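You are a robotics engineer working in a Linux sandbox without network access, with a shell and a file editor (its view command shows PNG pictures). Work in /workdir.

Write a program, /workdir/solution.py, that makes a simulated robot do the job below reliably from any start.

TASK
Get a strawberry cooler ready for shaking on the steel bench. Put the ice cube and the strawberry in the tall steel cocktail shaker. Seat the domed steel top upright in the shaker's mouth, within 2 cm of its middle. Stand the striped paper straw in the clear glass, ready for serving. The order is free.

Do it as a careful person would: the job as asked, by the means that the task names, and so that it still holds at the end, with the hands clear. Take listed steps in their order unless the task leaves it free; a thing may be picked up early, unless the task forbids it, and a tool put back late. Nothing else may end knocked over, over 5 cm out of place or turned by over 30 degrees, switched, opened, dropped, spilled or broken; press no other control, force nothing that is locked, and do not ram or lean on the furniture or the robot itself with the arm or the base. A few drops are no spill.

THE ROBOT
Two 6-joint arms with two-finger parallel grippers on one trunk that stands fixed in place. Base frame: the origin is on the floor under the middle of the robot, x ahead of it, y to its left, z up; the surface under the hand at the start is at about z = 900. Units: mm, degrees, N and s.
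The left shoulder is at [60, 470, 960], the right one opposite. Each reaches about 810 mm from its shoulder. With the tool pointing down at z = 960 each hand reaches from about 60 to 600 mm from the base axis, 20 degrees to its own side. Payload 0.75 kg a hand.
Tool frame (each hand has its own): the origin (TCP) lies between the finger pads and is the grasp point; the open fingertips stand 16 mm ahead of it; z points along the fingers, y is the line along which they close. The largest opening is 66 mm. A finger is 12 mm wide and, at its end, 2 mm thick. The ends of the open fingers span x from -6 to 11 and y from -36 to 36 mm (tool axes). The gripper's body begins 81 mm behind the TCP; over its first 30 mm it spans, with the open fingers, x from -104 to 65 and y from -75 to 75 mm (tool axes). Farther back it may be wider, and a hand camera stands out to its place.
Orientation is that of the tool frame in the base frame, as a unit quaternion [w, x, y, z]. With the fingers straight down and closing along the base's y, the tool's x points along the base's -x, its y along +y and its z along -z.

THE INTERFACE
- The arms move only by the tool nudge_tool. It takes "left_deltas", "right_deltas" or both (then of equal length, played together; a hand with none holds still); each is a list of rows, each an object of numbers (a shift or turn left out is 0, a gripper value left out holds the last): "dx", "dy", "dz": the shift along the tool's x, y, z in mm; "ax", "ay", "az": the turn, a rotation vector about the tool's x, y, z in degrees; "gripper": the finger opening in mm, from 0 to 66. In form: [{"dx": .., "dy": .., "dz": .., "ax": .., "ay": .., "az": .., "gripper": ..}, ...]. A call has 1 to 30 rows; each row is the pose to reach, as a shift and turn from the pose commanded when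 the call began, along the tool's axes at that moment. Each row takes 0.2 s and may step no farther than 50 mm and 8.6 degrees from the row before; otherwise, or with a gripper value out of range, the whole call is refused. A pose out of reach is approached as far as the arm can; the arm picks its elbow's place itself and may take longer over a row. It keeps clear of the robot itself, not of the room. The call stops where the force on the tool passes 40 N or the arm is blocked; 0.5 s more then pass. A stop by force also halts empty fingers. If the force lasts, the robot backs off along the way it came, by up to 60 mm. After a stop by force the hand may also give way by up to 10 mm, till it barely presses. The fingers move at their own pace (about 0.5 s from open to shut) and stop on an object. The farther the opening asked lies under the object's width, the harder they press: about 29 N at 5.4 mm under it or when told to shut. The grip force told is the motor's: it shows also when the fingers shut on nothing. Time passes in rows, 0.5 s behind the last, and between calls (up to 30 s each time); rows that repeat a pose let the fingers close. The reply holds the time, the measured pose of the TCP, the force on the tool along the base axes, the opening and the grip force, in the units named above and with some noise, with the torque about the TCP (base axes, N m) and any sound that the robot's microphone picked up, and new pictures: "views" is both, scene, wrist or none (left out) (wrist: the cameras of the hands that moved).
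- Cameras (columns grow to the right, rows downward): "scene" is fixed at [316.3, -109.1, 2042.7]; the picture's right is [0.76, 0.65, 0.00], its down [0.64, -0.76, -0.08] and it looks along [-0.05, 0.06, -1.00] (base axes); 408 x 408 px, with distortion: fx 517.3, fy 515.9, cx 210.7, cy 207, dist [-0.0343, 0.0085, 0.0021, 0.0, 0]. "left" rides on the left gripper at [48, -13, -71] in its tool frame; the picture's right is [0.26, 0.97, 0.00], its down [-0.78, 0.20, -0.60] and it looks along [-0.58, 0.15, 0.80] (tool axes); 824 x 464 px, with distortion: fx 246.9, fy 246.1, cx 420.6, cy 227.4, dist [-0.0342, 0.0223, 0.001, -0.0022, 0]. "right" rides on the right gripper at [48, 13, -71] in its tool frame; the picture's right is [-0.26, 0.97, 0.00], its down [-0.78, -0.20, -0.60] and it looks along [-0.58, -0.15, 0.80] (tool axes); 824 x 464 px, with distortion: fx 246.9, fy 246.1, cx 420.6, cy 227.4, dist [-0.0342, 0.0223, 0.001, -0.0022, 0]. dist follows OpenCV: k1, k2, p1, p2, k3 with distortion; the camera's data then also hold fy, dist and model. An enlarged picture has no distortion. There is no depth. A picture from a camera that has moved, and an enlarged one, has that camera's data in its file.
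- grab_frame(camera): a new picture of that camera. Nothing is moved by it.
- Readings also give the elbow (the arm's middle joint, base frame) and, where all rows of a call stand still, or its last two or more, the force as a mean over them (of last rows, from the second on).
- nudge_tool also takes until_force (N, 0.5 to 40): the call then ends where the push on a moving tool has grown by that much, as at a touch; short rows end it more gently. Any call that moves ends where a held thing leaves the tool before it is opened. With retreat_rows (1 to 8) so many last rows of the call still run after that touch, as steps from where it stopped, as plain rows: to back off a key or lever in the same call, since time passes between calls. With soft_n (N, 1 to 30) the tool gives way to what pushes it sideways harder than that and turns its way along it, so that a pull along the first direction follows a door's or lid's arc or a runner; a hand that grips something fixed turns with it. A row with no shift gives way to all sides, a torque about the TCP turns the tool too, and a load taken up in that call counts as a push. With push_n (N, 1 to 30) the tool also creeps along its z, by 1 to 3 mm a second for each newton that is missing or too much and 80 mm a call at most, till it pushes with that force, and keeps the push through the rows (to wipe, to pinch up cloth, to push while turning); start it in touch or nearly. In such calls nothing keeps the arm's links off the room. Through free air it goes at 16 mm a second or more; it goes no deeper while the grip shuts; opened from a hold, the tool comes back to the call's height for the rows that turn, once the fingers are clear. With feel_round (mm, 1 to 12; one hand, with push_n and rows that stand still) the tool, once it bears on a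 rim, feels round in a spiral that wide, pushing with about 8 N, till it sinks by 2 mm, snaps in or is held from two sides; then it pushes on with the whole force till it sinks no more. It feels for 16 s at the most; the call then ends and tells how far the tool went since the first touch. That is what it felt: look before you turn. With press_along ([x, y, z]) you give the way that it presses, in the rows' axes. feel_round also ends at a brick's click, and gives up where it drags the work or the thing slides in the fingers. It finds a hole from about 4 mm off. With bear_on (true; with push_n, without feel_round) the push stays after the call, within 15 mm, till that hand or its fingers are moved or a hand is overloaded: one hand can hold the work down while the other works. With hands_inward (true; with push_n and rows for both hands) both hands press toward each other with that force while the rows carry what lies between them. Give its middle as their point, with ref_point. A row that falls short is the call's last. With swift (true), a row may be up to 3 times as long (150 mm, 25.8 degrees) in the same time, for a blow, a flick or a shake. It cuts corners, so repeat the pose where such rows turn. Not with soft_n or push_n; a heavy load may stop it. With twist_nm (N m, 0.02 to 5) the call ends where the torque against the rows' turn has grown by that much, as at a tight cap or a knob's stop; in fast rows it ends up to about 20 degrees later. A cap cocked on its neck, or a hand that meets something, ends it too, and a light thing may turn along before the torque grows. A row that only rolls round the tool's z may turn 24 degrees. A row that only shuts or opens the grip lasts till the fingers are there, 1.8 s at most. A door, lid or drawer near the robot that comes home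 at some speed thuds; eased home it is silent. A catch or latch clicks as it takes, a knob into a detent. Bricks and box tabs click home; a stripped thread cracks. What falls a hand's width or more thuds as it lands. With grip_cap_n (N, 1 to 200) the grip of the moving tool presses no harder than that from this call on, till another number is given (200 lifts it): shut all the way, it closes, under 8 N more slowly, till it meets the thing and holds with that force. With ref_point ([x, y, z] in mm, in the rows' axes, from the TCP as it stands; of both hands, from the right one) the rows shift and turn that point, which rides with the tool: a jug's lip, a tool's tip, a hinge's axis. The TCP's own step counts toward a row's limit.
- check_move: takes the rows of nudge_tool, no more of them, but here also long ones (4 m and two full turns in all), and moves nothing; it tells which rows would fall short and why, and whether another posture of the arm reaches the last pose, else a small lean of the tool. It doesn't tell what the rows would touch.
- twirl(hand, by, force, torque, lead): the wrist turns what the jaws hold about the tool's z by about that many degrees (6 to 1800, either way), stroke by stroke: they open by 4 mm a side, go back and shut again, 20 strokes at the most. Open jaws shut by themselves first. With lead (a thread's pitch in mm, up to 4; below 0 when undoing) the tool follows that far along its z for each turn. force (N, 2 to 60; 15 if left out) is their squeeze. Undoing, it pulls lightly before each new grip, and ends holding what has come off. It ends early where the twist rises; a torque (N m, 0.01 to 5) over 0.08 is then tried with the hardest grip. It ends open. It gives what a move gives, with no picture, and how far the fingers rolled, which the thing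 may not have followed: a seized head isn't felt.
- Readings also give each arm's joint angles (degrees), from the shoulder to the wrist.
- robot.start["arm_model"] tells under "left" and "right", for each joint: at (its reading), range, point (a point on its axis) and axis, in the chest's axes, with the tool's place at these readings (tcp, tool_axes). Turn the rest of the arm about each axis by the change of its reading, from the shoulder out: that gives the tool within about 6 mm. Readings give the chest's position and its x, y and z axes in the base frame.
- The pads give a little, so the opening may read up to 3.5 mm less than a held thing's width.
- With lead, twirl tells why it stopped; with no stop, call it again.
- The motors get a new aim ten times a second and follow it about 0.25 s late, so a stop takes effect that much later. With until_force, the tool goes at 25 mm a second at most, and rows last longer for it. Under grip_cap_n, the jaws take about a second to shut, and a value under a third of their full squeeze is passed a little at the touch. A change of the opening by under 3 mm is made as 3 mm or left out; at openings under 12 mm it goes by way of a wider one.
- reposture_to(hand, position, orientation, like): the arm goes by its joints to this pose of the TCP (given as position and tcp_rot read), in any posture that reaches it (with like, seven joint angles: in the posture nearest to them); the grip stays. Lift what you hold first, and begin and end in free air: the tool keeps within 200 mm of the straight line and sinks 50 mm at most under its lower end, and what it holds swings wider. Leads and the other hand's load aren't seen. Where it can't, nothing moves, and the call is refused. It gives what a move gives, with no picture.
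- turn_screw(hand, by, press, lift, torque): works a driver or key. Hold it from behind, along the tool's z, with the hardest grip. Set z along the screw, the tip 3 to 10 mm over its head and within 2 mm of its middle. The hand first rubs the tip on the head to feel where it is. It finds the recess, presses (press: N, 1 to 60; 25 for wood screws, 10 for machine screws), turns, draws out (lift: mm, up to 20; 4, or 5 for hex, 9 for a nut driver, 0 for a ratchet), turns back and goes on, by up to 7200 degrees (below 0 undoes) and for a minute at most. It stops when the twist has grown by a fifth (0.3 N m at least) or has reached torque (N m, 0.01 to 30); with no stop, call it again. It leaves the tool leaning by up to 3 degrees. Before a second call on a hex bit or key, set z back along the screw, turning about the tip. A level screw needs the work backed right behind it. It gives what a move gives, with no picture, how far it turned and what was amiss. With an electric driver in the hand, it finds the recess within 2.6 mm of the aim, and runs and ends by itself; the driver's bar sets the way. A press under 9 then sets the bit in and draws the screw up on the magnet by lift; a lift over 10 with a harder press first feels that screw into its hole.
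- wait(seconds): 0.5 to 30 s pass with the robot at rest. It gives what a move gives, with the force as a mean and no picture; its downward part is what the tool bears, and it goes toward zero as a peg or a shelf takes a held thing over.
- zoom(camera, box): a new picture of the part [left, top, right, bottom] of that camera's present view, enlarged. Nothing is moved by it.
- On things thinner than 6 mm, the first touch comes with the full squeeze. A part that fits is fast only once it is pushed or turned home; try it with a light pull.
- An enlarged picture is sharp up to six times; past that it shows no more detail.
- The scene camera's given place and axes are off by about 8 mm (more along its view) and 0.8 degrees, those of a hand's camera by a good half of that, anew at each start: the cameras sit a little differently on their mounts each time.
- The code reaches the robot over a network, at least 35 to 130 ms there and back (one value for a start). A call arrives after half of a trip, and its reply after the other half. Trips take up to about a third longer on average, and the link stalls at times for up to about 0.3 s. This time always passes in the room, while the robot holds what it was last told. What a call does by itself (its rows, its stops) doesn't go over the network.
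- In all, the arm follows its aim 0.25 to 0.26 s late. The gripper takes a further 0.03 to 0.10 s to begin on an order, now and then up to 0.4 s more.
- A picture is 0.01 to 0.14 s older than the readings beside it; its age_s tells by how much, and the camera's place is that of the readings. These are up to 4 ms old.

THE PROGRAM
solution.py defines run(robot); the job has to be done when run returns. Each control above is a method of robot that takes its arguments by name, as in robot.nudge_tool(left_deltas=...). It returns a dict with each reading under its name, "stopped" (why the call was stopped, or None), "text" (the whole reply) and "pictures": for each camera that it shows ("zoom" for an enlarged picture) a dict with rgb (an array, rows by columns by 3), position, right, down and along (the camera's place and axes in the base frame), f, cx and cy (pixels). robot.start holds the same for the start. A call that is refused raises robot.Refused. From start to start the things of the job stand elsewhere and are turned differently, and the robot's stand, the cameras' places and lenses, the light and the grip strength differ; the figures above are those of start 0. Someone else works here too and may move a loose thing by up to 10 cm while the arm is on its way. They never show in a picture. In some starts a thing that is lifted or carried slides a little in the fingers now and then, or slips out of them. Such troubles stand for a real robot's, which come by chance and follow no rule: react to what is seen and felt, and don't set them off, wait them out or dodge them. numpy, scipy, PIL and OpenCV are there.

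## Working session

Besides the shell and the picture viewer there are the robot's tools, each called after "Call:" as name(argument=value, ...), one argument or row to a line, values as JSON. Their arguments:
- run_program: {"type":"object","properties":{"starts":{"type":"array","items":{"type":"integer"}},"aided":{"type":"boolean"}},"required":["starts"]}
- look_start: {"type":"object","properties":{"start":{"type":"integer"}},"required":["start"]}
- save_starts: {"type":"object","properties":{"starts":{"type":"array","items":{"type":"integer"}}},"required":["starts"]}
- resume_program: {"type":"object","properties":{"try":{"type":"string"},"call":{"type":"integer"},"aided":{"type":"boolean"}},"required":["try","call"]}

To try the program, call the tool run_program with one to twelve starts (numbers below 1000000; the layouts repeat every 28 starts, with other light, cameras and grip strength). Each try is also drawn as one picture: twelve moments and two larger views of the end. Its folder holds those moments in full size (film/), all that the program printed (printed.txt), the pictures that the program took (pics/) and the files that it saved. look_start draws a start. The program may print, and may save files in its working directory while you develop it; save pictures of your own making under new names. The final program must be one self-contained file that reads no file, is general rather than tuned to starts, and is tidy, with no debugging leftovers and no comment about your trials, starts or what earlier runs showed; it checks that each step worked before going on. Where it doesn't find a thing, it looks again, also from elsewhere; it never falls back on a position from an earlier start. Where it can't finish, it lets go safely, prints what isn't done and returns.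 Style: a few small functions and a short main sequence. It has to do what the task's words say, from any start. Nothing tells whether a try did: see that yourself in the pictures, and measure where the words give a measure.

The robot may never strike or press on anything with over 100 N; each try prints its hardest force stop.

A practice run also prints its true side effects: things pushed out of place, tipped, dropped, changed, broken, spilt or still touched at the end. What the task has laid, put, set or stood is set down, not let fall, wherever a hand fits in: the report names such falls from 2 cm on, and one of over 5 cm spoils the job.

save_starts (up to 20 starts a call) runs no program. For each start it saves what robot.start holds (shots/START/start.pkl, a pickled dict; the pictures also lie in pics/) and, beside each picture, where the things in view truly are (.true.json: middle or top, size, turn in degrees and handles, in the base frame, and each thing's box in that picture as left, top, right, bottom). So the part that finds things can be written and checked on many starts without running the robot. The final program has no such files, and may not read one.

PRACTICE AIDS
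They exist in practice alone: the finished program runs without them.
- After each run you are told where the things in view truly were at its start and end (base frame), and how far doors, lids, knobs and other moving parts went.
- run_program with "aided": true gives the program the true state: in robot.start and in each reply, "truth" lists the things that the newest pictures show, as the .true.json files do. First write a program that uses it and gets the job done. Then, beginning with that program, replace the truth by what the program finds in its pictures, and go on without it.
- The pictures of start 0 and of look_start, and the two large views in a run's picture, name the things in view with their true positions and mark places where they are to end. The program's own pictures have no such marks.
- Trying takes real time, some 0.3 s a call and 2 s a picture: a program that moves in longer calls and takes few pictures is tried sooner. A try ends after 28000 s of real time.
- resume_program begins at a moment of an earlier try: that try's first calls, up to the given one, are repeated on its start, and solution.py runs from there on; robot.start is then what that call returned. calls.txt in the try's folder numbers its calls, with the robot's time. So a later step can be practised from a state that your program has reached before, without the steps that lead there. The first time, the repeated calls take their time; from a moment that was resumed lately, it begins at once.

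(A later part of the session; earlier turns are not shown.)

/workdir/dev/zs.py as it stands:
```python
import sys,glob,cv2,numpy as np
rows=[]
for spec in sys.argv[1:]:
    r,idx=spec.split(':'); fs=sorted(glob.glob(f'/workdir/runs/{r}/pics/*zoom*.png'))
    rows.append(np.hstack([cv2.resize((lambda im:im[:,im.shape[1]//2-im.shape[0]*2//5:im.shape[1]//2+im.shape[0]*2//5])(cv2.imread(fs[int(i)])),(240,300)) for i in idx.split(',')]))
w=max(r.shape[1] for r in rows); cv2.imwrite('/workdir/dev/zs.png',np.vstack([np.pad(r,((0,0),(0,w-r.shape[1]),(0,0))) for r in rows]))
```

Call:
run_program(
  starts=[3016,3017,3018,3019,3020,3021,3022,3023],
)

```text
start 3016: the program ran to its end; ended at 483 s after 238 calls; force stops 0; side effects: none; picture: runs/089_start3016/film.png
truly, at the start (base frame, mm): ice cube middle [343.0, -250.0, 912.0], turned -153.0 degrees; cocktail shaker middle [467.0, -44.0, 971.0], turned 5.0 degrees; hulled strawberry middle [349.0, -153.0, 916.0], turned -67.0 degrees; shaker top middle [472.0, -253.0, 946.0], turned -9.0 degrees; paper straw middle [366.0, 49.0, 904.0], turned -90.0 degrees; water glass top [496.0, 175.0, 912.0], turned 13.0 degrees; probe thermometer middle [480.0, 444.0, 909.0], turned -90.0 degrees; microwave door middle [593.0, 360.0, 1051.0], turned to 0.0 degrees (shut 0.0, open 100.0); mini oven temperature dial middle [629.0, -497.0, 1093.0], turned to 0.0 degrees (shut 0.0, open 270.0); mini oven timer dial middle [629.0, -497.0, 994.0], turned to 0.0 degrees (shut 0.0, open 270.0); mini oven door middle [643.0, -277.0, 1044.0], turned to -0.0 degrees (shut 0.0, open 88.0); water glass middle [496.0, 175.0, 949.0], turned 13.0 degrees
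truly, at the end (base frame, mm): cocktail shaker middle [466.0, -43.0, 971.0], turned 4.0 degrees; shaker top middle [467.0, -43.0, 1078.0], turned 37.0 degrees; paper straw middle [478.0, 197.0, 1000.0], turned 32.0 degrees; water glass top [496.0, 175.0, 912.0], turned 13.0 degrees; probe thermometer middle [480.0, 444.0, 909.0], turned -90.0 degrees; microwave door middle [593.0, 360.0, 1051.0], turned to 0.0 degrees (shut 0.0, open 100.0); mini oven temperature dial middle [629.0, -497.0, 1093.0], turned to 0.0 degrees (shut 0.0, open 270.0); water glass middle [496.0, 175.0, 949.0], turned 13.0 degrees; mini oven timer dial middle [629.0, -497.0, 994.0], turned to 0.0 degrees (shut 0.0, open 270.0); mini oven door middle [643.0, -277.0, 1044.0], turned to -0.0 degrees (shut 0.0, open 88.0); microwave time dial middle [568.0, 116.0, 1057.0], turned to 0.0 degrees (shut 0.0, open 330.0)
truly, parts that move: microwave door turns from 0 (shut) to 100 (open) degrees: 0 at the start, 0 to 0 on the way, 0 at the end; mini oven temperature dial turns from 0 (shut) to 270 (open) degrees: 0 at the start, 0 to 0 on the way, 0 at the end; mini oven timer dial turns from 0 (shut) to 270 (open) degrees: 0 at the start, 0 to 0 on the way, 0 at the end; mini oven door turns from 0 (shut) to 88 (open) degrees: -0 at the start, -0 to -0 on the way, -0 at the end; microwave time dial turns from 0 (shut) to 330 (open) degrees: 0 at the start, 0 to 0 on the way, 0 at the end; microwave start button slides from 0 (shut) to 2 (open) mm: -0 at the start, -0 to -0 on the way, -0 at the end; microwave stop button slides from 0 (shut) to 2 (open) mm: -0 at the start, -0 to -0 on the way, -0 at the end; microwave turntable turns from 0 (shut) to 90 (open) degrees: 0 at the start, 0 to 0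 on the way, 0 at the end

start 3017: the program ran to its end; ended at 525 s after 277 calls; force stops 0; side effects: none; picture: runs/089_start3017/film.png
truly, at the start (base frame, mm): ice cube middle [421.0, -250.0, 912.0], turned -37.0 degrees; cocktail shaker middle [408.0, -109.0, 971.0], turned -92.0 degrees; hulled strawberry middle [274.0, -202.0, 916.0], turned -175.0 degrees; shaker top middle [370.0, -385.0, 946.0], turned 55.0 degrees; paper straw middle [317.0, 2.0, 904.0], turned -91.0 degrees; water glass top [380.0, 110.0, 912.0], turned 93.0 degrees; probe thermometer middle [442.0, 394.0, 909.0], turned -91.0 degrees; mini oven temperature dial middle [566.0, -551.0, 1093.0], turned to 0.0 degrees (shut 0.0, open 270.0); microwave door middle [553.0, 307.0, 1051.0], turned to 0.0 degrees (shut 0.0, open 100.0); mini oven timer dial middle [566.0, -551.0, 994.0], turned to 0.0 degrees (shut 0.0, open 270.0); mini oven door middle [586.0, -332.0, 1044.0], turned to -0.0 degrees (shut 0.0, open 88.0); soup bowl middle [396.0, 795.0, 926.0], turned -90.0 degrees; water glass middle [380.0, 110.0, 949.0], turned 93.0 degrees
truly, at the end (base frame, mm): cocktail shaker middle [409.0, -109.0, 971.0], turned -91.0 degrees; shaker top middle [409.0, -109.0, 1078.0], turned 85.0 degrees; paper straw middle [354.0, 124.0, 999.0], turned 71.0 degrees; water glass top [380.0, 110.0, 912.0], turned 93.0 degrees; probe thermometer middle [442.0, 394.0, 909.0], turned -91.0 degrees; microwave door middle [553.0, 307.0, 1051.0], turned to 0.0 degrees (shut 0.0, open 100.0); mini oven temperature dial middle [566.0, -551.0, 1093.0], turned to 0.0 degrees (shut 0.0, open 270.0); mini oven door middle [586.0, -332.0, 1044.0], turned to -0.0 degrees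 (shut 0.0, open 88.0); mini oven timer dial middle [566.0, -551.0, 994.0], turned to 0.0 degrees (shut 0.0, open 270.0); water glass middle [380.0, 110.0, 949.0], turned 93.0 degrees
truly, parts that move: mini oven temperature dial turns from 0 (shut) to 270 (open) degrees: 0 at the start, 0 to 0 on the way, 0 at the end; microwave door turns from 0 (shut) to 100 (open) degrees: 0 at the start, 0 to 0 on the way, 0 at the end; mini oven timer dial turns from 0 (shut) to 270 (open) degrees: 0 at the start, 0 to 0 on the way, 0 at the end; mini oven door turns from 0 (shut) to 88 (open) degrees: -0 at the start, -0 to -0 on the way, -0 at the end; microwave time dial turns from 0 (shut) to 330 (open) degrees: 0 at the start, 0 to 0 on the way, 0 at the end; microwave start button slides from 0 (shut) to 2 (open) mm: -0 at the start, -0 to -0 on the way, -0 at the end; microwave stop button slides from 0 (shut) to 2 (open) mm: -0 at the start, -0 to -0 on the way, -0 at the end; microwave turntable turns from 0 (shut) to 90 (open) degrees: 0 at the start, 0 to 0 on the way, 0 at the end

start 3018: the program ran to its end; ended at 542 s after 281 calls; force stops 0; side effects: none; picture: runs/089_start3018/film.png
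truly, at the start (base frame, mm): ice cube middle [503.0, -298.0, 912.0], turned 46.0 degrees; cocktail shaker middle [602.0, -129.0, 971.0], turned -62.0 degrees; hulled strawberry middle [443.0, -169.0, 916.0], turned -154.0 degrees; shaker top middle [609.0, -360.0, 946.0], turned 21.0 degrees; paper straw middle [489.0, 16.0, 904.0], turned -93.0 degrees; water glass top [540.0, 161.0, 912.0], turned -40.0 degrees; probe thermometer middle [625.0, 404.0, 909.0], turned -93.0 degrees; mini oven temperature dial middle [720.0, -544.0, 1093.0], turned to 0.0 degrees (shut 0.0, open 270.0)
truly, at the end (base frame, mm): cocktail shaker middle [599.0, -126.0, 971.0], turned -52.0 degrees; shaker top middle [599.0, -126.0, 1078.0], turned 78.0 degrees; paper straw middle [513.0, 168.0, 1000.0], turned 82.0 degrees; water glass top [540.0, 161.0, 912.0], turned -40.0 degrees; probe thermometer middle [625.0, 404.0, 909.0], turned -93.0 degrees; water glass middle [540.0, 161.0, 949.0], turned -40.0 degrees
truly, parts that move: mini oven temperature dial turns from 0 (shut) to 270 (open) degrees: 0 at the start, 0 to 0 on the way, 0 at the end; mini oven door turns from 0 (shut) to 88 (open) degrees: -0 at the start, -0 to -0 on the way, -0 at the end; microwave time dial turns from 0 (shut) to 330 (open) degrees: 0 at the start, 0 to 0 on the way, 0 at the end; mini oven timer dial turns from 0 (shut) to 270 (open) degrees: 0 at the start, 0 to 0 on the way, 0 at the end; microwave start button slides from 0 (shut) to 2 (open) mm: -0 at the start, -0 to -0 on the way, -0 at the end; microwave stop button slides from 0 (shut) to 2 (open) mm: -0 at the start, -0 to -0 on the way, -0 at the end; microwave door turns from 0 (shut) to 100 (open) degrees: 0 at the start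, 0 to 0 on the way, 0 at the end; microwave turntable turns from 0 (shut) to 90 (open) degrees: 0 at the start, 0 to 0 on the way, 0 at the end

start 3019: the program ran to its end; ended at 521 s after 265 calls; force stops 0; side effects: none; picture: runs/089_start3019/film.png
truly, at the start (base frame, mm): ice cube middle [472.0, -241.0, 912.0], turned 97.0 degrees; cocktail shaker middle [581.0, -8.0, 971.0], turned -87.0 degrees; hulled strawberry middle [500.0, 99.0, 916.0], turned -115.0 degrees; shaker top middle [538.0, -152.0, 946.0], turned -96.0 degrees; paper straw middle [475.0, 56.0, 904.0], turned -90.0 degrees; probe thermometer middle [591.0, 450.0, 909.0], turned -90.0 degrees; microwave door middle [704.0, 366.0, 1051.0], turned to -0.0 degrees (shut 0.0, open 100.0); mini oven temperature dial middle [734.0, -492.0, 1093.0], turned to 0.0 degrees (shut 0.0, open 270.0)
truly, at the end (base frame, mm): cocktail shaker middle [581.0, -7.0, 971.0], turned -86.0 degrees; shaker top middle [581.0, -7.0, 1079.0], turned -106.0 degrees; paper straw middle [587.0, 179.0, 999.0], turned 71.0 degrees; water glass top [617.0, 178.0, 912.0], turned -136.0 degrees; probe thermometer middle [591.0, 450.0, 909.0], turned -90.0 degrees
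truly, parts that move: microwave door turns from 0 (shut) to 100 (open) degrees: -0 at the start, -0 to -0 on the way, -0 at the end; mini oven temperature dial turns from 0 (shut) to 270 (open) degrees: 0 at the start, 0 to 0 on the way, 0 at the end; mini oven door turns from 0 (shut) to 88 (open) degrees: -0 at the start, -0 to -0 on the way, -0 at the end; microwave time dial turns from 0 (shut) to 330 (open) degrees: 0 at the start, 0 to 0 on the way, 0 at the end; microwave start button slides from 0 (shut) to 2 (open) mm: -0 at the start, -0 to -0 on the way, -0 at the end; microwave stop button slides from 0 (shut) to 2 (open) mm: -0 at the start, -0 to -0 on the way, -0 at the end; microwave turntable turns from 0 (shut) to 90 (open) degrees: 0 at the start, 0 to 0 on the way, 0 at the end; mini oven timer dial turns from 0 (shut) to 270 (open) degrees: 0 at the start, 0 to 0 on the way, 0 at the end

start 3020: the program ran to its end; ended at 521 s after 254 calls; force stops 0; side effects: none; picture: runs/089_start3020/film.png
truly, at the start (base frame, mm): ice cube middle [311.0, -44.0, 912.0], turned -43.0 degrees; cocktail shaker middle [492.0, -26.0, 971.0], turned 21.0 degrees; hulled strawberry middle [317.0, -149.0, 916.0], turned -84.0 degrees; shaker top middle [503.0, -169.0, 946.0], turned -33.0 degrees; paper straw middle [343.0, 43.0, 904.0], turned -86.0 degrees; water glass top [351.0, 163.0, 912.0], turned -171.0 degrees; probe thermometer middle [432.0, 445.0, 909.0], turned -86.0 degrees; microwave door middle [550.0, 369.0, 1051.0], turned to 0.0 degrees (shut 0.0, open 100.0); mini oven temperature dial middle [640.0, -485.0, 1093.0], turned to 0.0 degrees (shut 0.0, open 270.0); mini oven timer dial middle [640.0, -485.0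, 994.0], turned to 0.0 degrees (shut 0.0, open 270.0); water glass middle [351.0, 163.0, 949.0], turned -171.0 degrees; mini oven door middle [640.0, -264.0, 1044.0], turned to -0.0 degrees (shut 0.0, open 88.0); microwave time dial middle [541.0, 123.0, 1057.0], turned to 0.0 degrees (shut 0.0, open 330.0); soup bowl middle [351.0, 841.0, 926.0], turned -85.0 degrees
truly, at the end (base frame, mm): cocktail shaker middle [493.0, -25.0, 971.0], turned 21.0 degrees; shaker top middle [492.0, -25.0, 1080.0], turned -45.0 degrees; paper straw middle [327.0, 181.0, 998.0], turned 71.0 degrees; water glass top [351.0, 163.0, 912.0], turned -171.0 degrees; probe thermometer middle [432.0, 445.0, 909.0], turned -86.0 degrees; microwave door middle [550.0, 369.0, 1051.0], turned to 0.0 degrees (shut 0.0, open 100.0); water glass middle [351.0, 163.0, 949.0], turned -171.0 degrees; mini oven temperature dial middle [640.0, -485.0, 1093.0], turned to 0.0 degrees (shut 0.0, open 270.0); microwave time dial middle [541.0, 123.0, 1057.0], turned to 0.0 degrees (shut 0.0, open 330.0); mini oven door middle [640.0, -264.0, 1044.0], turned to -0.0 degrees (shut 0.0, open 88.0); mini oven timer dial middle [640.0, -485.0, 994.0], turned to 0.0 degrees (shut 0.0, open 270.0)
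truly, parts that move: microwave door turns from 0 (shut) to 100 (open) degrees: 0 at the start, 0 to 0 on the way, 0 at the end; mini oven temperature dial turns from 0 (shut) to 270 (open) degrees: 0 at the start, 0 to 0 on the way, 0 at the end; mini oven timer dial turns from 0 (shut) to 270 (open) degrees: 0 at the start, 0 to 0 on the way, 0 at the end; mini oven door turns from 0 (shut) to 88 (open) degrees: -0 at the start, -0 to -0 on the way, -0 at the end; microwave time dial turns from 0 (shut) to 330 (open) degrees: 0 at the start, 0 to 0 on the way, 0 at the end; microwave start button slides from 0 (shut) to 2 (open) mm: -0 at the start, -0 to -0 on the way, -0 at the end; microwave stop button slides from 0 (shut) to 2 (open) mm: -0 at the start, -0 to -0 on the way, -0 at the end; microwave turntable turns from 0 (shut) to 90 (open) degrees: 0 at the start, 0 to 0 on the way, 0 at the end

start 3021: the program ran to its end; ended at 517 s after 255 calls; force stops 0; side effects: none; picture: runs/089_start3021/film.png
truly, at the start (base frame, mm): ice cube middle [291.0, -40.0, 912.0], turned -100.0 degrees; cocktail shaker middle [408.0, -63.0, 971.0], turned -82.0 degrees; hulled strawberry middle [327.0, -93.0, 916.0], turned 7.0 degrees; shaker top middle [477.0, -210.0, 946.0], turned -19.0 degrees; paper straw middle [315.0, 78.0, 904.0], turned -84.0 degrees; water glass top [359.0, 201.0, 912.0], turned -25.0 degrees; microwave door middle [509.0, 411.0, 1051.0], turned to 0.0 degrees (shut 0.0, open 100.0); probe thermometer middle [388.0, 483.0, 909.0], turned -84.0 degrees; mini oven temperature dial middle [632.0, -438.0, 1093.0], turned to 0.0 degrees (shut 0.0, open 270.0); water glass middle [359.0, 201.0, 949.0], turned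 -25.0 degrees; mini oven timer dial middle [632.0, -438.0, 994.0], turned to 0.0 degrees (shut 0.0, open 270.0); microwave time dial middle [509.0, 165.0, 1057.0], turned to 0.0 degrees (shut 0.0, open 330.0); microwave stop button middle [516.0, 188.0, 950.0], slid to -0.0 (shut 0.0, open 2.0); mini oven door middle [624.0, -218.0, 1044.0], turned to -0.0 degrees (shut 0.0, open 88.0); microwave start button middle [520.0, 144.0, 950.0], slid to -0.0 (shut 0.0, open 2.0); microwave turntable middle [689.0, 421.0, 949.0], turned to 0.0 degrees (shut 0.0, open 90.0)
truly, at the end (base frame, mm): cocktail shaker middle [408.0, -62.0, 971.0], turned -82.0 degrees; shaker top middle [408.0, -62.0, 1078.0], turned -20.0 degrees; paper straw middle [387.0, 188.0, 999.0], turned 80.0 degrees; water glass top [359.0, 201.0, 912.0], turned -25.0 degrees; microwave door middle [509.0, 411.0, 1051.0], turned to 0.0 degrees (shut 0.0, open 100.0); probe thermometer middle [388.0, 483.0, 909.0], turned -84.0 degrees; water glass middle [359.0, 201.0, 949.0], turned -25.0 degrees; microwave time dial middle [509.0, 165.0, 1057.0], turned to 0.0 degrees (shut 0.0, open 330.0); mini oven temperature dial middle [632.0, -438.0, 1093.0], turned to 0.0 degrees (shut 0.0, open 270.0); microwave stop button middle [516.0, 188.0, 950.0], slid to -0.0 (shut 0.0, open 2.0); mini oven timer dial middle [632.0, -438.0, 994.0], turned to 0.0 degrees (shut 0.0, open 270.0); mini oven door middle [624.0, -218.0, 1044.0], turned to -0.0 degrees (shut 0.0, open 88.0); microwave start button middle [520.0, 144.0, 950.0], slid to -0.0 (shut 0.0, open 2.0)
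truly, parts that move: microwave door turns from 0 (shut) to 100 (open) degrees: 0 at the start, 0 to 0 on the way, 0 at the end; mini oven temperature dial turns from 0 (shut) to 270 (open) degrees: 0 at the start, 0 to 0 on the way, 0 at the end; mini oven timer dial turns from 0 (shut) to 270 (open) degrees: 0 at the start, 0 to 0 on the way, 0 at the end; microwave time dial turns from 0 (shut) to 330 (open) degrees: 0 at the start, 0 to 0 on the way, 0 at the end; microwave stop button slides from 0 (shut) to 2 (open) mm: -0 at the start, -0 to -0 on the way, -0 at the end; mini oven door turns from 0 (shut) to 88 (open) degrees: -0 at the start, -0 to -0 on the way, -0 at the end; microwave start button slides from 0 (shut) to 2 (open) mm: -0 at the start, -0 to -0 on the way, -0 at the end; microwave turntable turns from 0 (shut) to 90 (open) degrees: 0 at the start, 0 to 0 on the way, 0 at the end

start 3022: the program ran to its end; ended at 494 s after 244 calls; force stops 0; side effects: none; picture: runs/089_start3022/film.png
truly, at the start (base frame, mm): ice cube middle [460.0, -53.0, 912.0], turned -117.0 degrees; cocktail shaker middle [542.0, -109.0, 971.0], turned -62.0 degrees; hulled strawberry middle [442.0, -104.0, 916.0], turned 28.0 degrees; shaker top middle [475.0, -297.0, 946.0], turned 142.0 degrees; paper straw middle [405.0, -10.0, 904.0], turned -96.0 degrees; water glass top [494.0, 72.0, 912.0], turned 77.0 degrees; mini oven temperature dial middle [609.0, -581.0, 1093.0], turned to 0.0 degrees (shut 0.0, open 270.0); probe thermometer middle [560.0, 371.0, 909.0], turned -96.0 degrees; mini oven timer dial middle [609.0, -581.0, 994.0], turned to 0.0 degrees (shut 0.0, open 270.0); mini oven door middle [646.0, -364.0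, 1044.0], turned to -0.0 degrees (shut 0.0, open 88.0); microwave door middle [664.0, 276.0, 1051.0], turned to 0.0 degrees (shut 0.0, open 100.0)
truly, at the end (base frame, mm): cocktail shaker middle [543.0, -109.0, 971.0], turned -62.0 degrees; shaker top middle [543.0, -109.0, 1078.0], turned -177.0 degrees; paper straw middle [464.0, 79.0, 999.0], turned 64.0 degrees; water glass top [494.0, 72.0, 912.0], turned 77.0 degrees; probe thermometer middle [560.0, 371.0, 909.0], turned -96.0 degrees; mini oven temperature dial middle [609.0, -581.0, 1093.0], turned to 0.0 degrees (shut 0.0, open 270.0); mini oven door middle [646.0, -364.0, 1044.0], turned to -0.0 degrees (shut 0.0, open 88.0); mini oven timer dial middle [609.0, -581.0, 994.0], turned to 0.0 degrees (shut 0.0, open 270.0); microwave door middle [664.0, 276.0, 1051.0], turned to 0.0 degrees (shut 0.0, open 100.0)
truly, parts that move: mini oven temperature dial turns from 0 (shut) to 270 (open) degrees: 0 at the start, 0 to 0 on the way, 0 at the end; mini oven timer dial turns from 0 (shut) to 270 (open) degrees: 0 at the start, 0 to 0 on the way, 0 at the end; mini oven door turns from 0 (shut) to 88 (open) degrees: -0 at the start, -0 to -0 on the way, -0 at the end; microwave door turns from 0 (shut) to 100 (open) degrees: 0 at the start, 0 to 0 on the way, 0 at the end; microwave time dial turns from 0 (shut) to 330 (open) degrees: 0 at the start, 0 to 0 on the way, 0 at the end; microwave start button slides from 0 (shut) to 2 (open) mm: -0 at the start, -0 to -0 on the way, -0 at the end; microwave stop button slides from 0 (shut) to 2 (open) mm: -0 at the start, -0 to -0 on the way, -0 at the end; microwave turntable turns from 0 (shut) to 90 (open) degrees: 0 at the start, 0 to 0 on the way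, 0 at the end

start 3023: the program ran to its end; ended at 473 s after 235 calls; force stops 0; side effects: none; picture: runs/089_start3023/film.png
truly, at the start (base frame, mm): ice cube middle [380.0, -279.0, 912.0], turned 101.0 degrees; cocktail shaker middle [404.0, -56.0, 971.0], turned -15.0 degrees; hulled strawberry middle [294.0, -63.0, 916.0], turned -110.0 degrees; shaker top middle [464.0, -291.0, 946.0], turned 13.0 degrees; paper straw middle [322.0, 17.0, 904.0], turned -89.0 degrees; water glass top [396.0, 147.0, 912.0], turned 31.0 degrees; probe thermometer middle [430.0, 413.0, 909.0], turned -89.0 degrees; microwave door middle [545.0, 331.0, 1051.0], turned to 0.0 degrees (shut 0.0, open 100.0); mini oven temperature dial middle [593.0, -526.0, 1093.0], turned to 0.0 degrees (shut 0.0, open 270.0); mini oven timer dial middle [593.0, -526.0, 994.0], turned to 0.0 degrees (shut 0.0, open 270.0); mini oven door middle [604.0, -305.0, 1044.0], turned to -0.0 degrees (shut 0.0, open 88.0); water glass middle [396.0, 147.0, 949.0], turned 31.0 degrees; soup bowl middle [369.0, 812.0, 926.0], turned -88.0 degrees
truly, at the end (base frame, mm): cocktail shaker middle [404.0, -56.0, 971.0], turned -14.0 degrees; shaker top middle [405.0, -56.0, 1078.0], turned 23.0 degrees; paper straw middle [380.0, 172.0, 998.0], turned 30.0 degrees; water glass top [396.0, 147.0, 912.0], turned 31.0 degrees; probe thermometer middle [430.0, 413.0, 909.0], turned -89.0 degrees; microwave door middle [545.0, 331.0, 1051.0], turned to 0.0 degrees (shut 0.0, open 100.0); water glass middle [396.0, 147.0, 949.0], turned 31.0 degrees; mini oven door middle [604.0, -305.0, 1044.0], turned to -0.0 degrees (shut 0.0, open 88.0); microwave time dial middle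 [523.0, 86.0, 1057.0], turned to 0.0 degrees (shut 0.0, open 330.0)
truly, parts that move: microwave door turns from 0 (shut) to 100 (open) degrees: 0 at the start, 0 to 0 on the way, 0 at the end; mini oven temperature dial turns from 0 (shut) to 270 (open) degrees: 0 at the start, 0 to 0 on the way, 0 at the end; mini oven timer dial turns from 0 (shut) to 270 (open) degrees: 0 at the start, 0 to 0 on the way, 0 at the end; mini oven door turns from 0 (shut) to 88 (open) degrees: -0 at the start, -0 to -0 on the way, -0 at the end; microwave time dial turns from 0 (shut) to 330 (open) degrees: 0 at the start, 0 to 0 on the way, 0 at the end; microwave start button slides from 0 (shut) to 2 (open) mm: -0 at the start, -0 to -0 on the way, -0 at the end; microwave stop button slides from 0 (shut) to 2 (open) mm: -0 at the start, -0 to -0 on the way, -0 at the end; microwave turntable turns from 0 (shut) to 90 (open) degrees: 0 at the start, 0 to 0 on the way, 0 at the end
```

```bash
cd /workdir; cat > dev/ends.py <<'E'
import sys,glob,cv2,numpy as np
cols=[]
for d in sorted(glob.glob(f'/workdir/runs/{sys.argv[1]}_*')):
    fs=sorted(glob.glob(d+'/pics/*zoom*.png'),key=lambda f:int(f.split('/')[-1].split('_')[0]))
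    c=np.vstack([cv2.resize((lambda im:im[:,im.shape[1]//2-im.shape[0]//2:im.shape[1]//2+im.shape[0]//2])(cv2.imread(fs[i]))[::-1,::-1],(160,160),interpolation=cv2.INTER_AREA) for i in (0,1,-8,-2)])
    cv2.putText(c,d[-4:],(3,14),0,.5,(0,255,255)); cols.append(c)
cv2.imwrite('/workdir/dev/zs.png',np.hstack(cols))
E
python3 dev/ends.py 089
```

```text
(no output)
```

View /workdir/dev/zs.png

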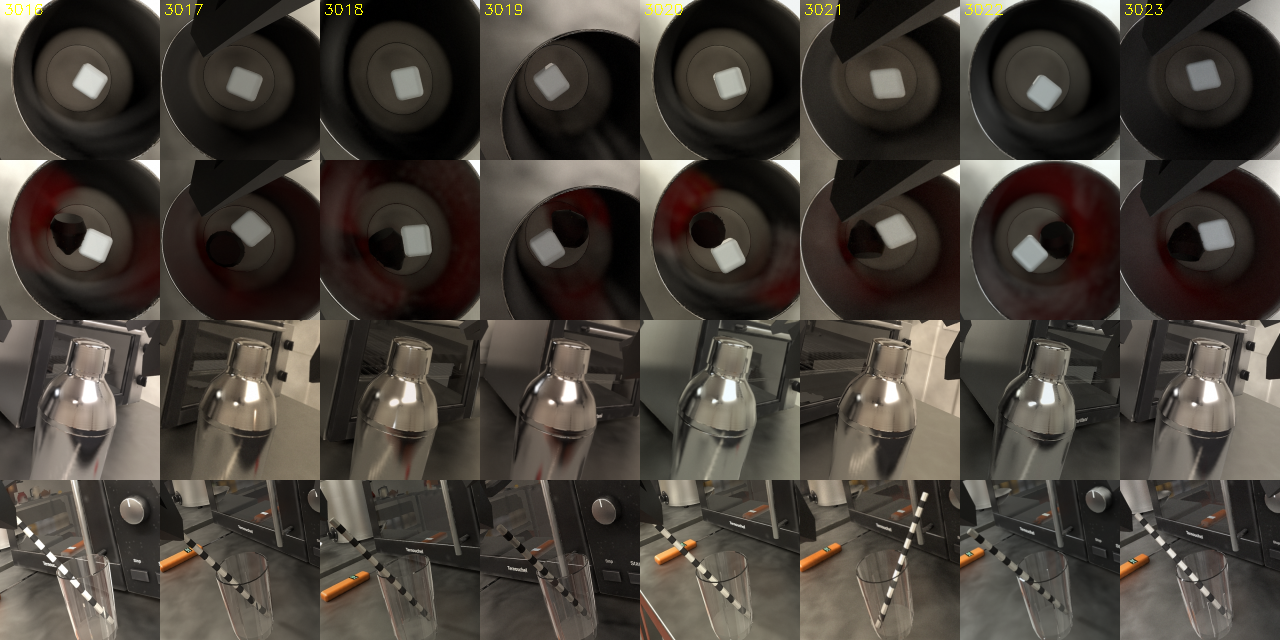

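Call:
run_program(
  starts=[3024,3025,3026,3027,3028,3029,3030,3031],
)

```text
start 3024: the program ran to its end; ended at 510 s after 251 calls; force stops 0; side effects: none; picture: runs/090_start3024/film.png
truly, at the start (base frame, mm): ice cube middle [451.0, -231.0, 912.0], turned -171.0 degrees; cocktail shaker middle [448.0, -79.0, 971.0], turned 126.0 degrees; hulled strawberry middle [287.0, -161.0, 916.0], turned 33.0 degrees; shaker top middle [321.0, -303.0, 946.0], turned 89.0 degrees; paper straw middle [332.0, 4.0, 904.0], turned -93.0 degrees; water glass top [439.0, 130.0, 912.0], turned 150.0 degrees; probe thermometer middle [467.0, 393.0, 909.0], turned -93.0 degrees; mini oven temperature dial middle [566.0, -555.0, 1093.0], turned to 0.0 degrees (shut 0.0, open 270.0); mini oven timer dial middle [566.0, -555.0, 994.0], turned to 0.0 degrees (shut 0.0, open 270.0); mini oven door middle [591.0, -336.0, 1044.0], turned to -0.0 degrees (shut 0.0, open 88.0); microwave door middle [576.0, 303.0, 1051.0], turned to 0.0 degrees (shut 0.0, open 100.0); soup bowl middle [433.0, 795.0, 926.0], turned -92.0 degrees; water glass middle [439.0, 130.0, 949.0], turned 150.0 degrees
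truly, at the end (base frame, mm): cocktail shaker middle [448.0, -78.0, 971.0], turned 126.0 degrees; shaker top middle [448.0, -79.0, 1079.0], turned 119.0 degrees; paper straw middle [430.0, 159.0, 999.0], turned 30.0 degrees; water glass top [439.0, 130.0, 912.0], turned 150.0 degrees; probe thermometer middle [467.0, 393.0, 909.0], turned -93.0 degrees; microwave door middle [576.0, 303.0, 1051.0], turned to 0.0 degrees (shut 0.0, open 100.0); mini oven door middle [591.0, -336.0, 1044.0], turned to -0.0 degrees (shut 0.0, open 88.0); water glass middle [439.0, 130.0, 949.0], turned 150.0 degrees
truly, parts that move: mini oven temperature dial turns from 0 (shut) to 270 (open) degrees: 0 at the start, 0 to 0 on the way, 0 at the end; mini oven timer dial turns from 0 (shut) to 270 (open) degrees: 0 at the start, 0 to 0 on the way, 0 at the end; mini oven door turns from 0 (shut) to 88 (open) degrees: -0 at the start, -0 to -0 on the way, -0 at the end; microwave door turns from 0 (shut) to 100 (open) degrees: 0 at the start, 0 to 0 on the way, 0 at the end; microwave time dial turns from 0 (shut) to 330 (open) degrees: 0 at the start, 0 to 0 on the way, 0 at the end; microwave start button slides from 0 (shut) to 2 (open) mm: -0 at the start, -0 to -0 on the way, -0 at the end; microwave stop button slides from 0 (shut) to 2 (open) mm: -0 at the start, -0 to -0 on the way, -0 at the end; microwave turntable turns from 0 (shut) to 90 (open) degrees: 0 at the start, 0 to 0 on the way, 0 at the end

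start 3025: the program ran to its end; ended at 495 s after 244 calls; force stops 0; side effects: none; picture: runs/090_start3025/film.png
truly, at the start (base frame, mm): ice cube middle [345.0, -280.0, 912.0], turned -95.0 degrees; cocktail shaker middle [435.0, -88.0, 971.0], turned -103.0 degrees; hulled strawberry middle [305.0, -108.0, 916.0], turned 111.0 degrees; shaker top middle [447.0, -336.0, 946.0], turned -135.0 degrees; paper straw middle [319.0, -4.0, 904.0], turned -93.0 degrees; water glass top [422.0, 91.0, 912.0], turned 149.0 degrees; probe thermometer middle [452.0, 385.0, 909.0], turned -93.0 degrees; microwave door middle [561.0, 296.0, 1051.0], turned to 0.0 degrees (shut 0.0, open 100.0); mini oven door middle [579.0, -343.0, 1044.0], turned to -0.0 degrees (shut 0.0, open 88.0); soup bowl middle [417.0, 788.0, 926.0], turned -92.0 degrees; microwave time dial middle [524.0, 53.0, 1057.0], turned to 0.0 degrees (shut 0.0, open 330.0)
truly, at the end (base frame, mm): cocktail shaker middle [436.0, -88.0, 971.0], turned -104.0 degrees; shaker top middle [436.0, -88.0, 1078.0], turned -85.0 degrees; paper straw middle [396.0, 106.0, 998.0], turned 56.0 degrees; water glass top [422.0, 91.0, 912.0], turned 149.0 degrees; probe thermometer middle [452.0, 385.0, 909.0], turned -93.0 degrees; microwave door middle [561.0, 296.0, 1051.0], turned to 0.0 degrees (shut 0.0, open 100.0); mini oven door middle [579.0, -343.0, 1044.0], turned to -0.0 degrees (shut 0.0, open 88.0); mini oven timer dial middle [554.0, -562.0, 994.0], turned to 0.0 degrees (shut 0.0, open 270.0); water glass middle [422.0, 91.0, 949.0], turned 149.0 degrees
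truly, parts that move: microwave door turns from 0 (shut) to 100 (open) degrees: 0 at the start, 0 to 0 on the way, 0 at the end; mini oven door turns from 0 (shut) to 88 (open) degrees: -0 at the start, -0 to -0 on the way, -0 at the end; microwave time dial turns from 0 (shut) to 330 (open) degrees: 0 at the start, 0 to 0 on the way, 0 at the end; mini oven timer dial turns from 0 (shut) to 270 (open) degrees: 0 at the start, 0 to 0 on the way, 0 at the end; microwave start button slides from 0 (shut) to 2 (open) mm: -0 at the start, -0 to -0 on the way, -0 at the end; microwave stop button slides from 0 (shut) to 2 (open) mm: -0 at the start, -0 to -0 on the way, -0 at the end; mini oven temperature dial turns from 0 (shut) to 270 (open) degrees: 0 at the start, 0 to 0 on the way, 0 at the end; microwave turntable turns from 0 (shut) to 90 (open) degrees: 0 at the start, 0 to 0 on the way, 0 at the end

start 3026: the program ran to its end; ended at 477 s after 235 calls; force stops 0; side effects: none; picture: runs/090_start3026/film.png
truly, at the start (base frame, mm): ice cube middle [285.0, -88.0, 912.0], turned 61.0 degrees; cocktail shaker middle [433.0, -48.0, 971.0], turned -111.0 degrees; hulled strawberry middle [294.0, 3.0, 916.0], turned -148.0 degrees; shaker top middle [332.0, -215.0, 946.0], turned -50.0 degrees; paper straw middle [300.0, 43.0, 904.0], turned -87.0 degrees; water glass top [409.0, 125.0, 912.0], turned -78.0 degrees; probe thermometer middle [392.0, 444.0, 909.0], turned -87.0 degrees; microwave door middle [510.0, 366.0, 1051.0], turned to 0.0 degrees (shut 0.0, open 100.0); mini oven temperature dial middle [591.0, -488.0, 1093.0], turned to 0.0 degrees (shut 0.0, open 270.0); mini oven timer dial middle [591.0, -488.0, 994.0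], turned to 0.0 degrees (shut 0.0, open 270.0); mini oven door middle [594.0, -268.0, 1044.0], turned to -0.0 degrees (shut 0.0, open 88.0); microwave time dial middle [498.0, 120.0, 1057.0], turned to 0.0 degrees (shut 0.0, open 330.0); water glass middle [409.0, 125.0, 949.0], turned -78.0 degrees; soup bowl middle [315.0, 840.0, 926.0], turned -86.0 degrees
truly, at the end (base frame, mm): cocktail shaker middle [433.0, -48.0, 971.0], turned -111.0 degrees; shaker top middle [433.0, -47.0, 1079.0], turned -22.0 degrees; paper straw middle [396.0, 151.0, 1000.0], turned 27.0 degrees; water glass top [409.0, 125.0, 912.0], turned -78.0 degrees; probe thermometer middle [392.0, 444.0, 909.0], turned -87.0 degrees; microwave door middle [510.0, 366.0, 1051.0], turned to 0.0 degrees (shut 0.0, open 100.0); mini oven temperature dial middle [591.0, -488.0, 1093.0], turned to 0.0 degrees (shut 0.0, open 270.0); microwave time dial middle [498.0, 120.0, 1057.0], turned to 0.0 degrees (shut 0.0, open 330.0); water glass middle [409.0, 125.0, 949.0], turned -78.0 degrees; mini oven door middle [594.0, -268.0, 1044.0], turned to -0.0 degrees (shut 0.0, open 88.0); mini oven timer dial middle [591.0, -488.0, 994.0], turned to 0.0 degrees (shut 0.0, open 270.0); microwave stop button middle [506.0, 143.0, 950.0], slid to -0.0 (shut 0.0, open 2.0); microwave start button middle [508.0, 99.0, 950.0], slid to -0.0 (shut 0.0, open 2.0)
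truly, parts that move: microwave door turns from 0 (shut) to 100 (open) degrees: 0 at the start, 0 to 0 on the way, 0 at the end; mini oven temperature dial turns from 0 (shut) to 270 (open) degrees: 0 at the start, 0 to 0 on the way, 0 at the end; mini oven timer dial turns from 0 (shut) to 270 (open) degrees: 0 at the start, 0 to 0 on the way, 0 at the end; mini oven door turns from 0 (shut) to 88 (open) degrees: -0 at the start, -0 to -0 on the way, -0 at the end; microwave time dial turns from 0 (shut) to 330 (open) degrees: 0 at the start, 0 to 0 on the way, 0 at the end; microwave start button slides from 0 (shut) to 2 (open) mm: -0 at the start, -0 to -0 on the way, -0 at the end; microwave stop button slides from 0 (shut) to 2 (open) mm: -0 at the start, -0 to -0 on the way, -0 at the end; microwave turntable turns from 0 (shut) to 90 (open) degrees: 0 at the start, 0 to 0 on the way, 0 at the end

start 3027: the program ran to its end; ended at 487 s after 250 calls; force stops 0; side effects: none; picture: runs/090_start3027/film.png
truly, at the start (base frame, mm): ice cube middle [313.0, -134.0, 912.0], turned 75.0 degrees; cocktail shaker middle [428.0, -79.0, 971.0], turned -20.0 degrees; hulled strawberry middle [325.0, -76.0, 916.0], turned -155.0 degrees; shaker top middle [378.0, -226.0, 946.0], turned 39.0 degrees; paper straw middle [333.0, 35.0, 904.0], turned -88.0 degrees; water glass top [436.0, 111.0, 912.0], turned -107.0 degrees; probe thermometer middle [435.0, 433.0, 909.0], turned -88.0 degrees; microwave door middle [551.0, 353.0, 1051.0], turned to 0.0 degrees (shut 0.0, open 100.0); mini oven temperature dial middle [612.0, -503.0, 1093.0], turned to 0.0 degrees (shut 0.0, open 270.0); mini oven timer dial middle [612.0, -503.0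, 994.0], turned to 0.0 degrees (shut 0.0, open 270.0); mini oven door middle [619.0, -283.0, 1044.0], turned to -0.0 degrees (shut 0.0, open 88.0); soup bowl middle [367.0, 831.0, 926.0], turned -87.0 degrees; microwave time dial middle [533.0, 107.0, 1057.0], turned to 0.0 degrees (shut 0.0, open 330.0); water glass middle [436.0, 111.0, 949.0], turned -107.0 degrees
truly, at the end (base frame, mm): cocktail shaker middle [428.0, -78.0, 971.0], turned -20.0 degrees; shaker top middle [428.0, -78.0, 1078.0], turned 68.0 degrees; paper straw middle [419.0, 135.0, 1000.0], turned 43.0 degrees; water glass top [436.0, 111.0, 912.0], turned -107.0 degrees; probe thermometer middle [435.0, 433.0, 909.0], turned -88.0 degrees; microwave door middle [551.0, 353.0, 1051.0], turned to 0.0 degrees (shut 0.0, open 100.0); mini oven temperature dial middle [612.0, -503.0, 1093.0], turned to 0.0 degrees (shut 0.0, open 270.0); mini oven door middle [619.0, -283.0, 1044.0], turned to -0.0 degrees (shut 0.0, open 88.0); water glass middle [436.0, 111.0, 949.0], turned -107.0 degrees; mini oven timer dial middle [612.0, -503.0, 994.0], turned to 0.0 degrees (shut 0.0, open 270.0); microwave time dial middle [533.0, 107.0, 1057.0], turned to 0.0 degrees (shut 0.0, open 330.0)
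truly, parts that move: microwave door turns from 0 (shut) to 100 (open) degrees: 0 at the start, 0 to 0 on the way, 0 at the end; mini oven temperature dial turns from 0 (shut) to 270 (open) degrees: 0 at the start, 0 to 0 on the way, 0 at the end; mini oven timer dial turns from 0 (shut) to 270 (open) degrees: 0 at the start, 0 to 0 on the way, 0 at the end; mini oven door turns from 0 (shut) to 88 (open) degrees: -0 at the start, -0 to -0 on the way, -0 at the end; microwave time dial turns from 0 (shut) to 330 (open) degrees: 0 at the start, 0 to 0 on the way, 0 at the end; microwave start button slides from 0 (shut) to 2 (open) mm: -0 at the start, -0 to -0 on the way, -0 at the end; microwave stop button slides from 0 (shut) to 2 (open) mm: -0 at the start, -0 to -0 on the way, -0 at the end; microwave turntable turns from 0 (shut) to 90 (open) degrees: 0 at the start, 0 to 0 on the way, 0 at the end

start 3028: the program ran to its end; ended at 493 s after 248 calls; force stops 0; side effects: none; picture: runs/090_start3028/film.png
truly, at the start (base frame, mm): ice cube middle [348.0, -112.0, 912.0], turned 109.0 degrees; cocktail shaker middle [483.0, -66.0, 971.0], turned 77.0 degrees; hulled strawberry middle [397.0, -72.0, 916.0], turned -136.0 degrees; shaker top middle [416.0, -236.0, 946.0], turned 81.0 degrees; paper straw middle [348.0, 45.0, 904.0], turned -85.0 degrees; water glass top [425.0, 178.0, 912.0], turned -56.0 degrees; probe thermometer middle [430.0, 448.0, 909.0], turned -85.0 degrees; microwave door middle [550.0, 373.0, 1051.0], turned to 0.0 degrees (shut 0.0, open 100.0); mini oven temperature dial middle [652.0, -479.0, 1093.0], turned to 0.0 degrees (shut 0.0, open 270.0); water glass middle [425.0, 178.0, 949.0], turned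 -56.0 degrees; mini oven timer dial middle [652.0, -479.0, 994.0], turned to 0.0 degrees (shut 0.0, open 270.0); mini oven door middle [649.0, -258.0, 1044.0], turned to -0.0 degrees (shut 0.0, open 88.0); microwave time dial middle [544.0, 127.0, 1057.0], turned to 0.0 degrees (shut 0.0, open 330.0); soup bowl middle [344.0, 842.0, 926.0], turned -84.0 degrees
truly, at the end (base frame, mm): cocktail shaker middle [484.0, -64.0, 971.0], turned 77.0 degrees; shaker top middle [484.0, -64.0, 1078.0], turned 63.0 degrees; paper straw middle [395.0, 184.0, 999.0], turned 76.0 degrees; water glass top [425.0, 178.0, 912.0], turned -56.0 degrees; probe thermometer middle [430.0, 448.0, 909.0], turned -85.0 degrees; microwave door middle [550.0, 373.0, 1051.0], turned to 0.0 degrees (shut 0.0, open 100.0); water glass middle [425.0, 178.0, 949.0], turned -56.0 degrees; microwave time dial middle [544.0, 127.0, 1057.0], turned to 0.0 degrees (shut 0.0, open 330.0); mini oven temperature dial middle [652.0, -479.0, 1093.0], turned to 0.0 degrees (shut 0.0, open 270.0); mini oven door middle [649.0, -258.0, 1044.0], turned to -0.0 degrees (shut 0.0, open 88.0); mini oven timer dial middle [652.0, -479.0, 994.0], turned to 0.0 degrees (shut 0.0, open 270.0); microwave stop button middle [551.0, 150.0, 950.0], slid to -0.0 (shut 0.0, open 2.0)
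truly, parts that move: microwave door turns from 0 (shut) to 100 (open) degrees: 0 at the start, 0 to 0 on the way, 0 at the end; mini oven temperature dial turns from 0 (shut) to 270 (open) degrees: 0 at the start, 0 to 0 on the way, 0 at the end; mini oven timer dial turns from 0 (shut) to 270 (open) degrees: 0 at the start, 0 to 0 on the way, 0 at the end; mini oven door turns from 0 (shut) to 88 (open) degrees: -0 at the start, -0 to -0 on the way, -0 at the end; microwave time dial turns from 0 (shut) to 330 (open) degrees: 0 at the start, 0 to 0 on the way, 0 at the end; microwave stop button slides from 0 (shut) to 2 (open) mm: -0 at the start, -0 to -0 on the way, -0 at the end; microwave start button slides from 0 (shut) to 2 (open) mm: -0 at the start, -0 to -0 on the way, -0 at the end; microwave turntable turns from 0 (shut) to 90 (open) degrees: 0 at the start, 0 to 0 on the way, 0 at the end

start 3029: the program ran to its end; ended at 518 s after 245 calls; force stops 0; side effects: none; picture: runs/090_start3029/film.png
truly, at the start (base frame, mm): ice cube middle [264.0, -289.0, 912.0], turned 61.0 degrees; cocktail shaker middle [437.0, -84.0, 971.0], turned -86.0 degrees; hulled strawberry middle [304.0, -79.0, 916.0], turned 142.0 degrees; shaker top middle [316.0, -198.0, 946.0], turned 6.0 degrees; paper straw middle [321.0, 10.0, 904.0], turned -92.0 degrees; water glass top [385.0, 127.0, 912.0], turned 51.0 degrees; probe thermometer middle [447.0, 401.0, 909.0], turned -92.0 degrees; microwave door middle [558.0, 314.0, 1051.0], turned to 0.0 degrees (shut 0.0, open 100.0); mini oven door middle [588.0, -324.0, 1044.0], turned to -0.0 degrees (shut 0.0, open 88.0); water glass middle [385.0, 127.0, 949.0], turned 51.0 degrees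; soup bowl middle [404.0, 803.0, 926.0], turned -91.0 degrees; microwave time dial middle [525.0, 70.0, 1057.0], turned to 0.0 degrees (shut 0.0, open 330.0)
truly, at the end (base frame, mm): cocktail shaker middle [437.0, -85.0, 971.0], turned -84.0 degrees; shaker top middle [437.0, -84.0, 1078.0], turned 32.0 degrees; paper straw middle [362.0, 146.0, 998.0], turned 20.0 degrees; water glass top [385.0, 127.0, 912.0], turned 51.0 degrees; probe thermometer middle [447.0, 401.0, 909.0], turned -92.0 degrees; microwave door middle [558.0, 314.0, 1051.0], turned to 0.0 degrees (shut 0.0, open 100.0); mini oven temperature dial middle [567.0, -544.0, 1093.0], turned to 0.0 degrees (shut 0.0, open 270.0); mini oven door middle [588.0, -324.0, 1044.0], turned to -0.0 degrees (shut 0.0, open 88.0); water glass middle [385.0, 127.0, 949.0], turned 51.0 degrees; mini oven timer dial middle [567.0, -544.0, 994.0], turned to 0.0 degrees (shut 0.0, open 270.0); microwave time dial middle [525.0, 70.0, 1057.0], turned to 0.0 degrees (shut 0.0, open 330.0)
truly, parts that move: microwave door turns from 0 (shut) to 100 (open) degrees: 0 at the start, 0 to 0 on the way, 0 at the end; mini oven door turns from 0 (shut) to 88 (open) degrees: -0 at the start, -0 to -0 on the way, -0 at the end; microwave time dial turns from 0 (shut) to 330 (open) degrees: 0 at the start, 0 to 0 on the way, 0 at the end; microwave start button slides from 0 (shut) to 2 (open) mm: -0 at the start, -0 to -0 on the way, -0 at the end; microwave stop button slides from 0 (shut) to 2 (open) mm: -0 at the start, -0 to -0 on the way, -0 at the end; mini oven timer dial turns from 0 (shut) to 270 (open) degrees: 0 at the start, 0 to 0 on the way, 0 at the end; mini oven temperature dial turns from 0 (shut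) to 270 (open) degrees: 0 at the start, 0 to 0 on the way, 0 at the end; microwave turntable turns from 0 (shut) to 90 (open) degrees: 0 at the start, 0 to 0 on the way, 0 at the end

start 3030: the program ran to its end; ended at 583 s after 301 calls; force stops 0; side effects: none; picture: runs/090_start3030/film.png
truly, at the start (base frame, mm): ice cube middle [393.0, -133.0, 912.0], turned -23.0 degrees; cocktail shaker middle [474.0, -89.0, 971.0], turned 174.0 degrees; hulled strawberry middle [335.0, -110.0, 916.0], turned -89.0 degrees; shaker top middle [463.0, -260.0, 946.0], turned 46.0 degrees; paper straw middle [326.0, 27.0, 904.0], turned -85.0 degrees; water glass top [422.0, 185.0, 912.0], turned 78.0 degrees; probe thermometer middle [406.0, 430.0, 909.0], turned -85.0 degrees; microwave door middle [526.0, 357.0, 1051.0], turned to 0.0 degrees (shut 0.0, open 100.0); mini oven temperature dial middle [635.0, -495.0, 1093.0], turned to 0.0 degrees (shut 0.0, open 270.0); mini oven timer dial middle [635.0, -495.0, 994.0], turned to 0.0 degrees (shut 0.0, open 270.0); water glass middle [422.0, 185.0, 949.0], turned 78.0 degrees; mini oven door middle [630.0, -274.0, 1044.0], turned to -0.0 degrees (shut 0.0, open 88.0); soup bowl middle [317.0, 824.0, 926.0], turned -84.0 degrees; microwave time dial middle [522.0, 111.0, 1057.0], turned to 0.0 degrees (shut 0.0, open 330.0)
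truly, at the end (base frame, mm): cocktail shaker middle [477.0, -90.0, 971.0], turned 173.0 degrees; shaker top middle [477.0, -89.0, 1078.0], turned 57.0 degrees; paper straw middle [393.0, 192.0, 999.0], turned 62.0 degrees; water glass top [422.0, 185.0, 912.0], turned 78.0 degrees; probe thermometer middle [406.0, 430.0, 909.0], turned -85.0 degrees; microwave door middle [526.0, 357.0, 1051.0], turned to 0.0 degrees (shut 0.0, open 100.0); water glass middle [422.0, 185.0, 949.0], turned 78.0 degrees; mini oven temperature dial middle [635.0, -495.0, 1093.0], turned to 0.0 degrees (shut 0.0, open 270.0); microwave time dial middle [522.0, 111.0, 1057.0], turned to 0.0 degrees (shut 0.0, open 330.0); mini oven door middle [630.0, -274.0, 1044.0], turned to -0.0 degrees (shut 0.0, open 88.0); mini oven timer dial middle [635.0, -495.0, 994.0], turned to 0.0 degrees (shut 0.0, open 270.0); microwave stop button middle [529.0, 133.0, 950.0], slid to -0.0 (shut 0.0, open 2.0)
truly, parts that move: microwave door turns from 0 (shut) to 100 (open) degrees: 0 at the start, 0 to 0 on the way, 0 at the end; mini oven temperature dial turns from 0 (shut) to 270 (open) degrees: 0 at the start, 0 to 0 on the way, 0 at the end; mini oven timer dial turns from 0 (shut) to 270 (open) degrees: 0 at the start, 0 to 0 on the way, 0 at the end; mini oven door turns from 0 (shut) to 88 (open) degrees: -0 at the start, -0 to -0 on the way, -0 at the end; microwave time dial turns from 0 (shut) to 330 (open) degrees: 0 at the start, 0 to 0 on the way, 0 at the end; microwave stop button slides from 0 (shut) to 2 (open) mm: -0 at the start, -0 to -0 on the way, -0 at the end; microwave start button slides from 0 (shut) to 2 (open) mm: -0 at the start, -0 to -0 on the way, -0 at the end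; microwave turntable turns from 0 (shut) to 90 (open) degrees: 0 at the start, 0 to 0 on the way, 0 at the end
trouble: the right arm stopped in row 13 (right hand): the held thing left the tool; the commanded pose is now the measured one

start 3031: the program ran to its end; ended at 502 s after 256 calls; force stops 0; side effects: none; picture: runs/090_start3031/film.png
truly, at the start (base frame, mm): ice cube middle [457.0, -216.0, 912.0], turned -136.0 degrees; cocktail shaker middle [619.0, -139.0, 971.0], turned -176.0 degrees; hulled strawberry middle [493.0, -142.0, 916.0], turned -25.0 degrees; shaker top middle [606.0, -266.0, 946.0], turned -44.0 degrees; paper straw middle [508.0, 1.0, 904.0], turned -93.0 degrees; water glass top [549.0, 98.0, 912.0], turned -31.0 degrees; probe thermometer middle [645.0, 389.0, 909.0], turned -93.0 degrees
truly, at the end (base frame, mm): cocktail shaker middle [619.0, -140.0, 971.0], turned -176.0 degrees; shaker top middle [619.0, -140.0, 1078.0], turned -64.0 degrees; paper straw middle [537.0, 125.0, 1000.0], turned 34.0 degrees; water glass top [549.0, 98.0, 912.0], turned -31.0 degrees; probe thermometer middle [645.0, 389.0, 909.0], turned -93.0 degrees
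truly, parts that move: mini oven door turns from 0 (shut) to 88 (open) degrees: -0 at the start, -0 to -0 on the way, -0 at the end; mini oven temperature dial turns from 0 (shut) to 270 (open) degrees: 0 at the start, 0 to 0 on the way, 0 at the end; microwave time dial turns from 0 (shut) to 330 (open) degrees: 0 at the start, 0 to 0 on the way, 0 at the end; microwave start button slides from 0 (shut) to 2 (open) mm: -0 at the start, -0 to -0 on the way, -0 at the end; microwave stop button slides from 0 (shut) to 2 (open) mm: -0 at the start, -0 to -0 on the way, -0 at the end; mini oven timer dial turns from 0 (shut) to 270 (open) degrees: 0 at the start, 0 to 0 on the way, 0 at the end; microwave door turns from 0 (shut) to 100 (open) degrees: 0 at the start, 0 to 0 on the way, 0 at the end; microwave turntable turns from 0 (shut) to 90 (open) degrees: 0 at the start, 0 to 0 on the way, 0 at the end
```

```bash
cd /workdir; python3 dev/ends.py 090; cp dev/zs.png dev/ends090.png; grep zoom runs/090_start3030/calls.txt | awk '{printf "%s(%ss) ",$1,$2}'; echo; grep -v -E "(nudge_tool|grab_frame|zoom|wait)$" runs/090_start3030/calls.txt | head -3; python3 dev/zs.py 089_start3018:3,6,9,12; python3 - <<'E'
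import cv2,numpy as np
a=cv2.imread('/workdir/runs/090_start3030/film.png')[:600]; b=cv2.imread('/workdir/dev/zs.png')
cv2.imwrite('/workdir/dev/zs.png',np.vstack([a,np.pad(b,((0,0),(0,a.shape[1]-b.shape[1]),(0,0)))]))
E
md5sum solution.py dev/final_089.py runs/090_start3031/solution.py; grep -n -E "truth|open\(|pickle|import os" solution.py; grep -n "print(" solution.py
```

```text
75(192.2s) 111(258.6s) 163(361.2s) 166(364.2s) 169(367.4s) 175(382.8s) 178(385.9s) 181(388.9s) 210(432.9s) 213(436.0s) 216(439.2s) 274(535.8s) 277(539.0s) 280(542.1s) 292(562.3s) 295(565.6s) 298(568.5s) 
5cf6a1721e66efc9656521247d81a6ba  solution.py
5cf6a1721e66efc9656521247d81a6ba  dev/final_089.py
5cf6a1721e66efc9656521247d81a6ba  runs/090_start3031/solution.py
1198:            print(f'the top has wedged in the mouth and leans by {tilt_of(top):.0f} degrees')
1324:            print(f'trouble: {trouble}')
1340:            print(f'not done: {task}')
1342:        print('not done: take the hands clear')
```

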